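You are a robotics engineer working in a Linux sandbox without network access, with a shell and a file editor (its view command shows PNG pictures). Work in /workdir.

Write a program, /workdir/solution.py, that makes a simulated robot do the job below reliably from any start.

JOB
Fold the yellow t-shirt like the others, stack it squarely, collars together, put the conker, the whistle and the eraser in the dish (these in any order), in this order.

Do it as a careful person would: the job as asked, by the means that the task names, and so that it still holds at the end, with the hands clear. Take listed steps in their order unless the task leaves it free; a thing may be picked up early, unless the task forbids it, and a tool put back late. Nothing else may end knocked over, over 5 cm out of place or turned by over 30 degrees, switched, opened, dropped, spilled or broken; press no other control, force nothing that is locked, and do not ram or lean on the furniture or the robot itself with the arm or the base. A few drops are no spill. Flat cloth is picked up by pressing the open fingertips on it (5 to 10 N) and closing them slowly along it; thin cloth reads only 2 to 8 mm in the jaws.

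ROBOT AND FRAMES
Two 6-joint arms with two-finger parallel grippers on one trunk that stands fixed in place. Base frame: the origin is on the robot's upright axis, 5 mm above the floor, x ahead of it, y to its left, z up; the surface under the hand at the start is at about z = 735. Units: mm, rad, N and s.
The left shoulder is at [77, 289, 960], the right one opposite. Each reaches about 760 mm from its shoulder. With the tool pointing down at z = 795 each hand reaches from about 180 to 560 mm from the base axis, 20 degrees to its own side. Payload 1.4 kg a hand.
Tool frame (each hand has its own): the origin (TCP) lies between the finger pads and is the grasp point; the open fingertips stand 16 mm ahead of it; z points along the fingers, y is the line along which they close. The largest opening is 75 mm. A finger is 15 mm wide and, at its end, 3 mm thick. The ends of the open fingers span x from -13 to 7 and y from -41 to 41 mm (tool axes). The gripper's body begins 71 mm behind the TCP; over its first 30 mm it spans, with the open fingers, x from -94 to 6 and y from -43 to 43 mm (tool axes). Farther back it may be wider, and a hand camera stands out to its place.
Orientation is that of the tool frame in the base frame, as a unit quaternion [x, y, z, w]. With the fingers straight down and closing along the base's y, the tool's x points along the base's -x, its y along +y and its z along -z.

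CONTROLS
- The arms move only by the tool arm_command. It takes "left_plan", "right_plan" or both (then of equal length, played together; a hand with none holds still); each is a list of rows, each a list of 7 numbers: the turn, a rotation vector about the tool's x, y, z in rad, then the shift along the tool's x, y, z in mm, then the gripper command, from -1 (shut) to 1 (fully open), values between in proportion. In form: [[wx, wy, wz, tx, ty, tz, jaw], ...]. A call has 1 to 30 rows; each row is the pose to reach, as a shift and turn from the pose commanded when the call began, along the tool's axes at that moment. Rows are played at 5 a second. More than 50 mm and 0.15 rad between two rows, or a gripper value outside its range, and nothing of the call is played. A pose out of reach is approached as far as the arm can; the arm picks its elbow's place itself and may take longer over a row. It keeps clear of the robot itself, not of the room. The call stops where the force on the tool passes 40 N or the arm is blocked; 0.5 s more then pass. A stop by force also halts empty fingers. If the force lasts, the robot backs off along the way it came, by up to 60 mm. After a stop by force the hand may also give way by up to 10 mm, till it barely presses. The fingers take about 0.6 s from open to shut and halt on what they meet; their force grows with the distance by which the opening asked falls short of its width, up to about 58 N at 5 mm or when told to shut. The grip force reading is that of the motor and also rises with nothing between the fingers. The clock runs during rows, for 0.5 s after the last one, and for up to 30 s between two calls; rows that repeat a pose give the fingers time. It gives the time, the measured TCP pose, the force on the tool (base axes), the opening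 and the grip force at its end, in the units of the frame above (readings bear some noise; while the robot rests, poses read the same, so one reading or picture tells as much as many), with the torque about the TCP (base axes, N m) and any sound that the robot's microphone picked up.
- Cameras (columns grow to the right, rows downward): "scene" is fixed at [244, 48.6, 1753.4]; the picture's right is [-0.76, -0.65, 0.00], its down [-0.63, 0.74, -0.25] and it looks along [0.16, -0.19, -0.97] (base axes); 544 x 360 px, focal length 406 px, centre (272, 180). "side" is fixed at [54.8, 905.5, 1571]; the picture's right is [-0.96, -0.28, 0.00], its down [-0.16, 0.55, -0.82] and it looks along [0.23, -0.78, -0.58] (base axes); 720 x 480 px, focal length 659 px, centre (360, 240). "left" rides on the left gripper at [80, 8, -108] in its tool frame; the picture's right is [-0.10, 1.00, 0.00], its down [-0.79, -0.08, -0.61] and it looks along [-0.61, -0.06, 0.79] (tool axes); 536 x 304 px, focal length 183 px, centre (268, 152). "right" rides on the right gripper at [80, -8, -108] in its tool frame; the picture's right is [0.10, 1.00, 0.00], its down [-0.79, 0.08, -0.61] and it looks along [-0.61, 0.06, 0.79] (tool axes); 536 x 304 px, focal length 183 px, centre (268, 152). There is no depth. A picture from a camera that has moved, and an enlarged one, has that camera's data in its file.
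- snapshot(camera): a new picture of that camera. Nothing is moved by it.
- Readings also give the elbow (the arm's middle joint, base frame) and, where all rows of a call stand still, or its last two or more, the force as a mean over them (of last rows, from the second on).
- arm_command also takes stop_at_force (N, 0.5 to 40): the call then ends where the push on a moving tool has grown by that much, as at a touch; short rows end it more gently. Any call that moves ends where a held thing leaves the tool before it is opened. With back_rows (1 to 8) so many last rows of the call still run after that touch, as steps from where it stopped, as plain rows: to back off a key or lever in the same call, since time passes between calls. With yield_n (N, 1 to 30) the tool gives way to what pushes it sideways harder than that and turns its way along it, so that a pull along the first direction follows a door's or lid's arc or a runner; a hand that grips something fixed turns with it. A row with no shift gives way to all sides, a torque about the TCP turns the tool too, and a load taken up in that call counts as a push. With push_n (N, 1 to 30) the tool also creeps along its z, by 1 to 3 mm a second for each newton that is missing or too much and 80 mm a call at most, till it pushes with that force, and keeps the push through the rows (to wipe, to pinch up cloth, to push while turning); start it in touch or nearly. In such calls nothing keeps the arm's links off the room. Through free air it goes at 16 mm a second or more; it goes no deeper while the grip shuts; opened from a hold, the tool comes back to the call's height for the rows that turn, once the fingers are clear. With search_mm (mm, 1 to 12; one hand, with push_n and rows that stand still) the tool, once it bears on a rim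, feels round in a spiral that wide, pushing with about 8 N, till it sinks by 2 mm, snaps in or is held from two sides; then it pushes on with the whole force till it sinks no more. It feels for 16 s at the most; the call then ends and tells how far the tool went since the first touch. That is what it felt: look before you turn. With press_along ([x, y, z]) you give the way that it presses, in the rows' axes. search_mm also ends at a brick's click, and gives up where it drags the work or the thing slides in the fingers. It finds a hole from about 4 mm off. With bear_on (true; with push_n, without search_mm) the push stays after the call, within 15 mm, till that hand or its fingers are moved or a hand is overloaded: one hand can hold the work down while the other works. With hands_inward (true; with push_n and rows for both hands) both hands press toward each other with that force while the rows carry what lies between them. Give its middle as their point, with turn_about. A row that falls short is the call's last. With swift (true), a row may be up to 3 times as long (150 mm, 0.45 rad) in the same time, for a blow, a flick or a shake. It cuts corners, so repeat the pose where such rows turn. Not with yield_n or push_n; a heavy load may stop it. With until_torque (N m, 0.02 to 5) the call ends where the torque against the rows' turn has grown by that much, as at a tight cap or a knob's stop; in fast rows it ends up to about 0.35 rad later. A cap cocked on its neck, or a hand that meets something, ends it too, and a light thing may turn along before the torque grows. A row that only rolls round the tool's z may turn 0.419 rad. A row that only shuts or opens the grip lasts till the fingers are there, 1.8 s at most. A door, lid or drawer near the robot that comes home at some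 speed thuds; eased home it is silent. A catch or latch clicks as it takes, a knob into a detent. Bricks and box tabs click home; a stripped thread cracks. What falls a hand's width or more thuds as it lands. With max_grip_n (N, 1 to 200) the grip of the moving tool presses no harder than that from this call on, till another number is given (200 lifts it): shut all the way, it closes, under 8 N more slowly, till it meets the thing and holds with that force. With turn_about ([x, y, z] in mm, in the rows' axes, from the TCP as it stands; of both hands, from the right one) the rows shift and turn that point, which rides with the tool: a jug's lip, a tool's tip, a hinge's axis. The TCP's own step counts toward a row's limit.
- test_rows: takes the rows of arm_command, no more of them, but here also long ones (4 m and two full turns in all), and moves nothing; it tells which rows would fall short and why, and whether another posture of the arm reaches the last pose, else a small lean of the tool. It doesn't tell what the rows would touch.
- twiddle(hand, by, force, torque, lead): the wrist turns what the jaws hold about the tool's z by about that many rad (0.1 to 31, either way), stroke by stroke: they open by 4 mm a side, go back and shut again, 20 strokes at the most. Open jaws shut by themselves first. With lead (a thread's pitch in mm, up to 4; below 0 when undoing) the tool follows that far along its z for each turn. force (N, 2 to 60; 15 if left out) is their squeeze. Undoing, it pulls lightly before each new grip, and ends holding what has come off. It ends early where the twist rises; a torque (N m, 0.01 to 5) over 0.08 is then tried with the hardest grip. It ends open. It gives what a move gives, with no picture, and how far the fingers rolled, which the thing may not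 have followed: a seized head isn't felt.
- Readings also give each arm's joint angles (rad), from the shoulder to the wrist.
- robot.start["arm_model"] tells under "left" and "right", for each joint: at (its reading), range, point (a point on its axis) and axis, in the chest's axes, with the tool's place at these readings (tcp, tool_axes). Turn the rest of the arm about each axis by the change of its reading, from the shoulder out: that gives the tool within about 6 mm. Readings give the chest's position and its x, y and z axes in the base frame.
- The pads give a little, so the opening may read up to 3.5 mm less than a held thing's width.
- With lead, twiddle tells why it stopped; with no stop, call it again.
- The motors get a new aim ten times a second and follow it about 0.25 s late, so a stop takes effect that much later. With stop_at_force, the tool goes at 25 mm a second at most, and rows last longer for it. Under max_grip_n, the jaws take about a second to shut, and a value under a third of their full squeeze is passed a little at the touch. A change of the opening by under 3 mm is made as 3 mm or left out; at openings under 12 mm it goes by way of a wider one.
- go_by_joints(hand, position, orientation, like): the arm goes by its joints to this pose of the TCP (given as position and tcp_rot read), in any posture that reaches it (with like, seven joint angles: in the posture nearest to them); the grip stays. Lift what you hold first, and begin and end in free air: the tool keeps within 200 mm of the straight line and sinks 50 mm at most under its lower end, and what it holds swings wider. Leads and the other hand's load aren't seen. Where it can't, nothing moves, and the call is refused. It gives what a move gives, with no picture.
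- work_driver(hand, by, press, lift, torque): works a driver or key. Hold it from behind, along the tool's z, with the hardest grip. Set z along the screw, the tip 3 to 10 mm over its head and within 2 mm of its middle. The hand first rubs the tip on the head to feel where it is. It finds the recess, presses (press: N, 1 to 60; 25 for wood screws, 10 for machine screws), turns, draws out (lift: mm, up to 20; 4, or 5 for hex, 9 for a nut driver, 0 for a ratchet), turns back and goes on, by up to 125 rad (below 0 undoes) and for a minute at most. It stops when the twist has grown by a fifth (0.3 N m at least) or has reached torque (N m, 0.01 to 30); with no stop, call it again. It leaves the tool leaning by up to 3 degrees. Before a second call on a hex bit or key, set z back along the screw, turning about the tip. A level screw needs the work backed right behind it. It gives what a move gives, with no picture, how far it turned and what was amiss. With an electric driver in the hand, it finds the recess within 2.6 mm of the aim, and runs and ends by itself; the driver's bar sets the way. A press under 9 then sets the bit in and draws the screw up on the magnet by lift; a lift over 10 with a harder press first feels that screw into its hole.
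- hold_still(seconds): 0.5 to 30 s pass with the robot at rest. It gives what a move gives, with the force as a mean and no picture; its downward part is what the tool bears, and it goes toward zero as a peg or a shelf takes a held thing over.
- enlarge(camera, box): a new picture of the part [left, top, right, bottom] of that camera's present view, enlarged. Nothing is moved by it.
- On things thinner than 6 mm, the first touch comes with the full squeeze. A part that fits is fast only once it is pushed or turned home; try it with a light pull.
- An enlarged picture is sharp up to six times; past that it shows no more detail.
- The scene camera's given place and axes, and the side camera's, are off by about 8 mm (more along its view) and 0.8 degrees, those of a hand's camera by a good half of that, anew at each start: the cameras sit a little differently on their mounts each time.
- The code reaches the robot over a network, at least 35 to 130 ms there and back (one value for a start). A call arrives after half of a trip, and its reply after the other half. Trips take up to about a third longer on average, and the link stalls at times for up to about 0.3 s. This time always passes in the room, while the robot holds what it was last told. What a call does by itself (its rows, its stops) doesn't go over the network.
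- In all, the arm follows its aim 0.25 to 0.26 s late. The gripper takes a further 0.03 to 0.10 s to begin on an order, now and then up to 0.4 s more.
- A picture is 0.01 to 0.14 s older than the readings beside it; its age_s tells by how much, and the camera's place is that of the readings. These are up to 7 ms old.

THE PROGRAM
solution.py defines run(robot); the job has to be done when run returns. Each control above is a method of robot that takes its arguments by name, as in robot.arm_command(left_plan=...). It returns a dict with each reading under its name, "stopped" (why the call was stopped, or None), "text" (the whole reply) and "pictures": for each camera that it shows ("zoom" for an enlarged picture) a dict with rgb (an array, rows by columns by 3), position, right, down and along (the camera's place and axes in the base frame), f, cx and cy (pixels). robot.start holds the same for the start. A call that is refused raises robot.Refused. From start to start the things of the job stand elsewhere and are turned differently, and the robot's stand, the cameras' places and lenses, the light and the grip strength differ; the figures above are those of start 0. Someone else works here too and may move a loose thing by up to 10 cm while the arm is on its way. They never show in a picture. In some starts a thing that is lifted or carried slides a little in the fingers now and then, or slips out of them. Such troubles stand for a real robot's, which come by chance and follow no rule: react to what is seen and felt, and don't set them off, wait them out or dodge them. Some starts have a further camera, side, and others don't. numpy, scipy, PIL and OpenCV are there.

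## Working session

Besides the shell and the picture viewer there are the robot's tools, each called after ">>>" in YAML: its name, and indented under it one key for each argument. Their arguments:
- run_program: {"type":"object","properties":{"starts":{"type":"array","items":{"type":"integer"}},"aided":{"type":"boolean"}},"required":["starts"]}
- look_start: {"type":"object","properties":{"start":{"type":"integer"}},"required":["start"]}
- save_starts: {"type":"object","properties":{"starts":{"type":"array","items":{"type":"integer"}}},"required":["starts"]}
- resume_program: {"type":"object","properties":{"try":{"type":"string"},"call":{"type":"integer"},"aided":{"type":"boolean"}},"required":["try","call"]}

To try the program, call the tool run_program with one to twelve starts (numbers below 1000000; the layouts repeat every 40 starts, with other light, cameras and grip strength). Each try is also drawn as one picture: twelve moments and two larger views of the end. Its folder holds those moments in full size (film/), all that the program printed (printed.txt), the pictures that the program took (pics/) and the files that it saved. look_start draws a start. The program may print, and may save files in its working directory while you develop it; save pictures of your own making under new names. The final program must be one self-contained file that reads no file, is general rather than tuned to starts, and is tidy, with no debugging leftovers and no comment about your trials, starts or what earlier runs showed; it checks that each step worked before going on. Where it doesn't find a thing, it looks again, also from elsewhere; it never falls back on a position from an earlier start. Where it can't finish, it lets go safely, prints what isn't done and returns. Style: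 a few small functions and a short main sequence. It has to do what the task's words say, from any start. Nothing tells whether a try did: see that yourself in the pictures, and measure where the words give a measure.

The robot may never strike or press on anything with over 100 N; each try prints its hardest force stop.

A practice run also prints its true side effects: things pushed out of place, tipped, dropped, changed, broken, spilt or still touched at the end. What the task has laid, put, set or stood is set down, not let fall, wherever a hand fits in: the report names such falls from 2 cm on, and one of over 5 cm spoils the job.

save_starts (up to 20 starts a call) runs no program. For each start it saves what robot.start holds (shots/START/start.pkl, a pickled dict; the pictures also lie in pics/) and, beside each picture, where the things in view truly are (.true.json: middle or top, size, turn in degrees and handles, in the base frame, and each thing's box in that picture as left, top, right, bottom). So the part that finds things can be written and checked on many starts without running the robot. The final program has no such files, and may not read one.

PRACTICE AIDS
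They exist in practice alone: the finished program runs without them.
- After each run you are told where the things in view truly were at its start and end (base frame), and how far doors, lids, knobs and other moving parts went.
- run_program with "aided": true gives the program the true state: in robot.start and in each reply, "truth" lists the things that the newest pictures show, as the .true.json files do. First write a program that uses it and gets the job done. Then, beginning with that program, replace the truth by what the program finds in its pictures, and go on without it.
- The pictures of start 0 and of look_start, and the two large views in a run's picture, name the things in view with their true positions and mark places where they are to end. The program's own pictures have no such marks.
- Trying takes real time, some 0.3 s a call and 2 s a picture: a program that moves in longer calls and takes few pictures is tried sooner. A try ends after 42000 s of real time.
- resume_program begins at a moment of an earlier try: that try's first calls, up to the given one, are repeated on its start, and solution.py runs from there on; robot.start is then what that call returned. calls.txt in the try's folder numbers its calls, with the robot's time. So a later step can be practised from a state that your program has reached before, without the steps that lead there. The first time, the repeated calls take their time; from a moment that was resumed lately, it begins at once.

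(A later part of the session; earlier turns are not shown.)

View /workdir/view/a.png

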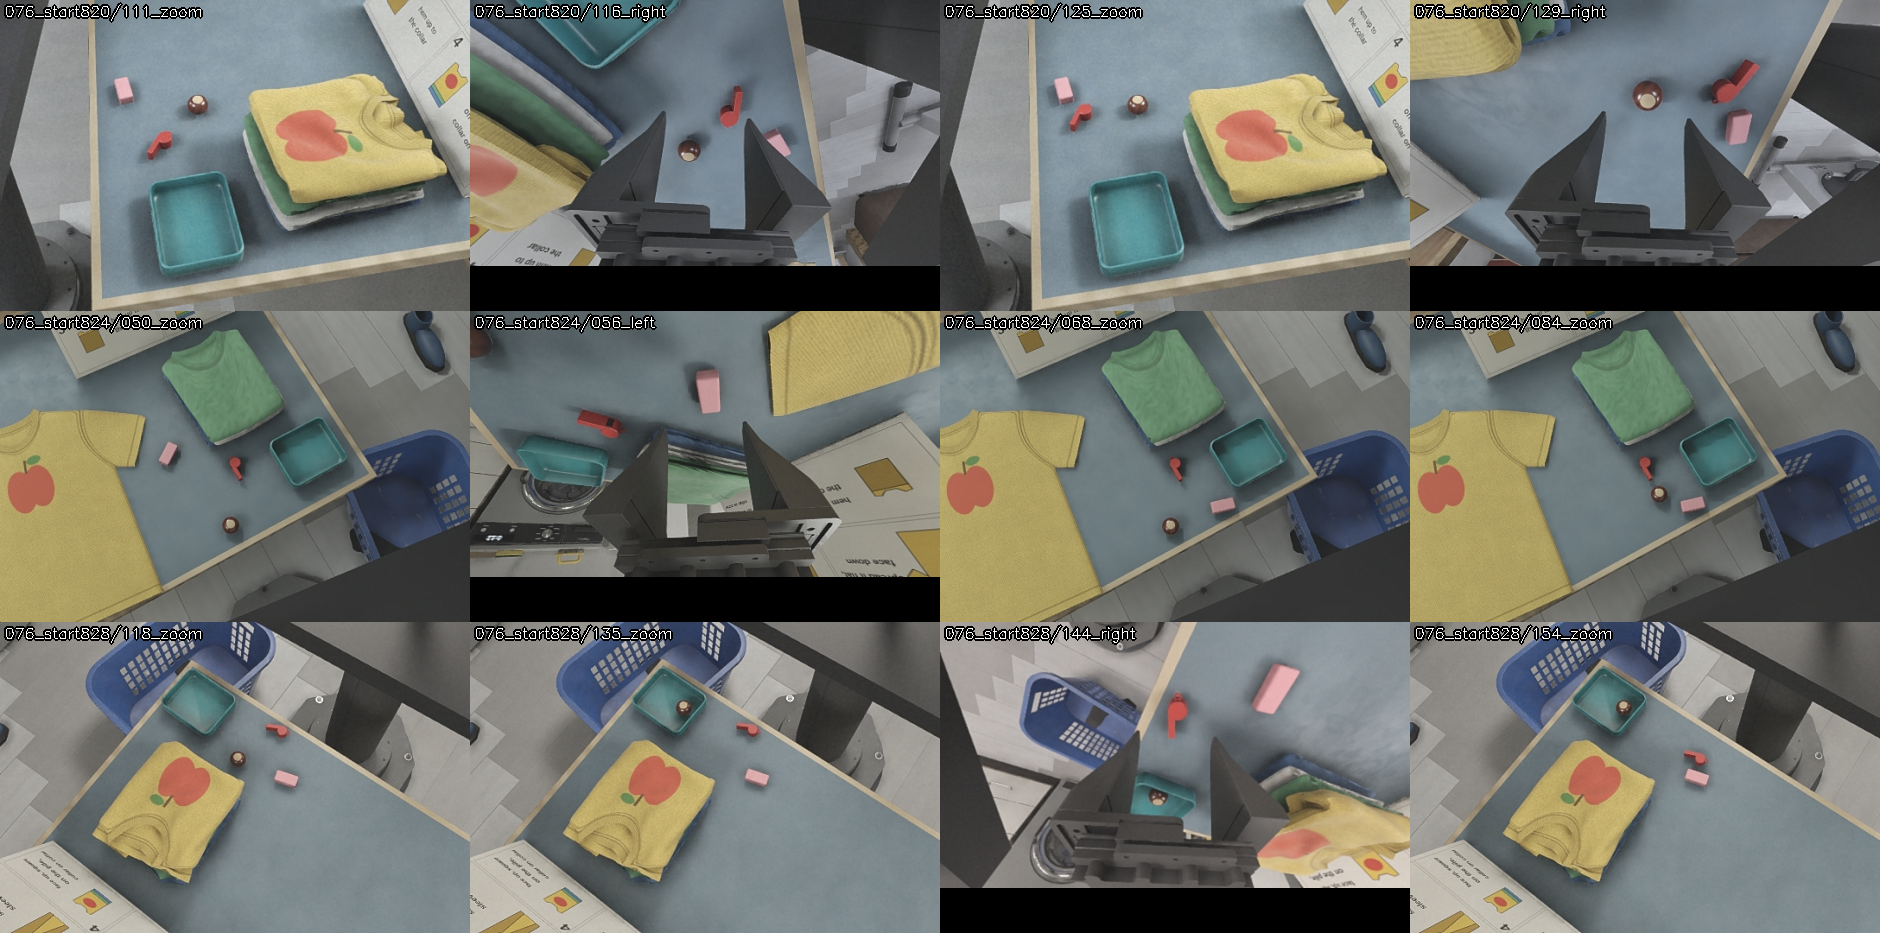

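```bash
cd /workdir && md5sum solution.py runs/07[346]_start*/solution.py | cut -c1-32 | sort | uniq -c; python3 -m py_compile solution.py && echo compiles; grep -nE "open\(|pickle|imread|imwrite|truth|np\.load|TODO|debug|trial|start [0-9]" solution.py; grep -n "^import\|^from\|print(" solution.py; echo "start numbers of run 076 used in any other run:"; for s in $(ls -d runs/076_* | sed 's/.*start//'); do ls -d runs/*_start$s | grep -v 076_; done; echo "(end)"
```

```text
     37 79fa10af561f43dce7e00897a2767302
compiles
5:import re
6:from collections import namedtuple
7:from contextlib import contextmanager, suppress
8:from itertools import chain, product
10:import cv2
11:import numpy as np
12:from scipy.spatial import cKDTree
13:from scipy.spatial.transform import Rotation
982:        print("Trying again, as", trouble)
1286:            print("Not done: the t-shirt is on the pile, but its edges are not seen to lie square with it.")
1290:        print(f"Not done: {', and '.join(steps)}; {trouble}.")
start numbers of run 076 used in any other run:
(end)
```

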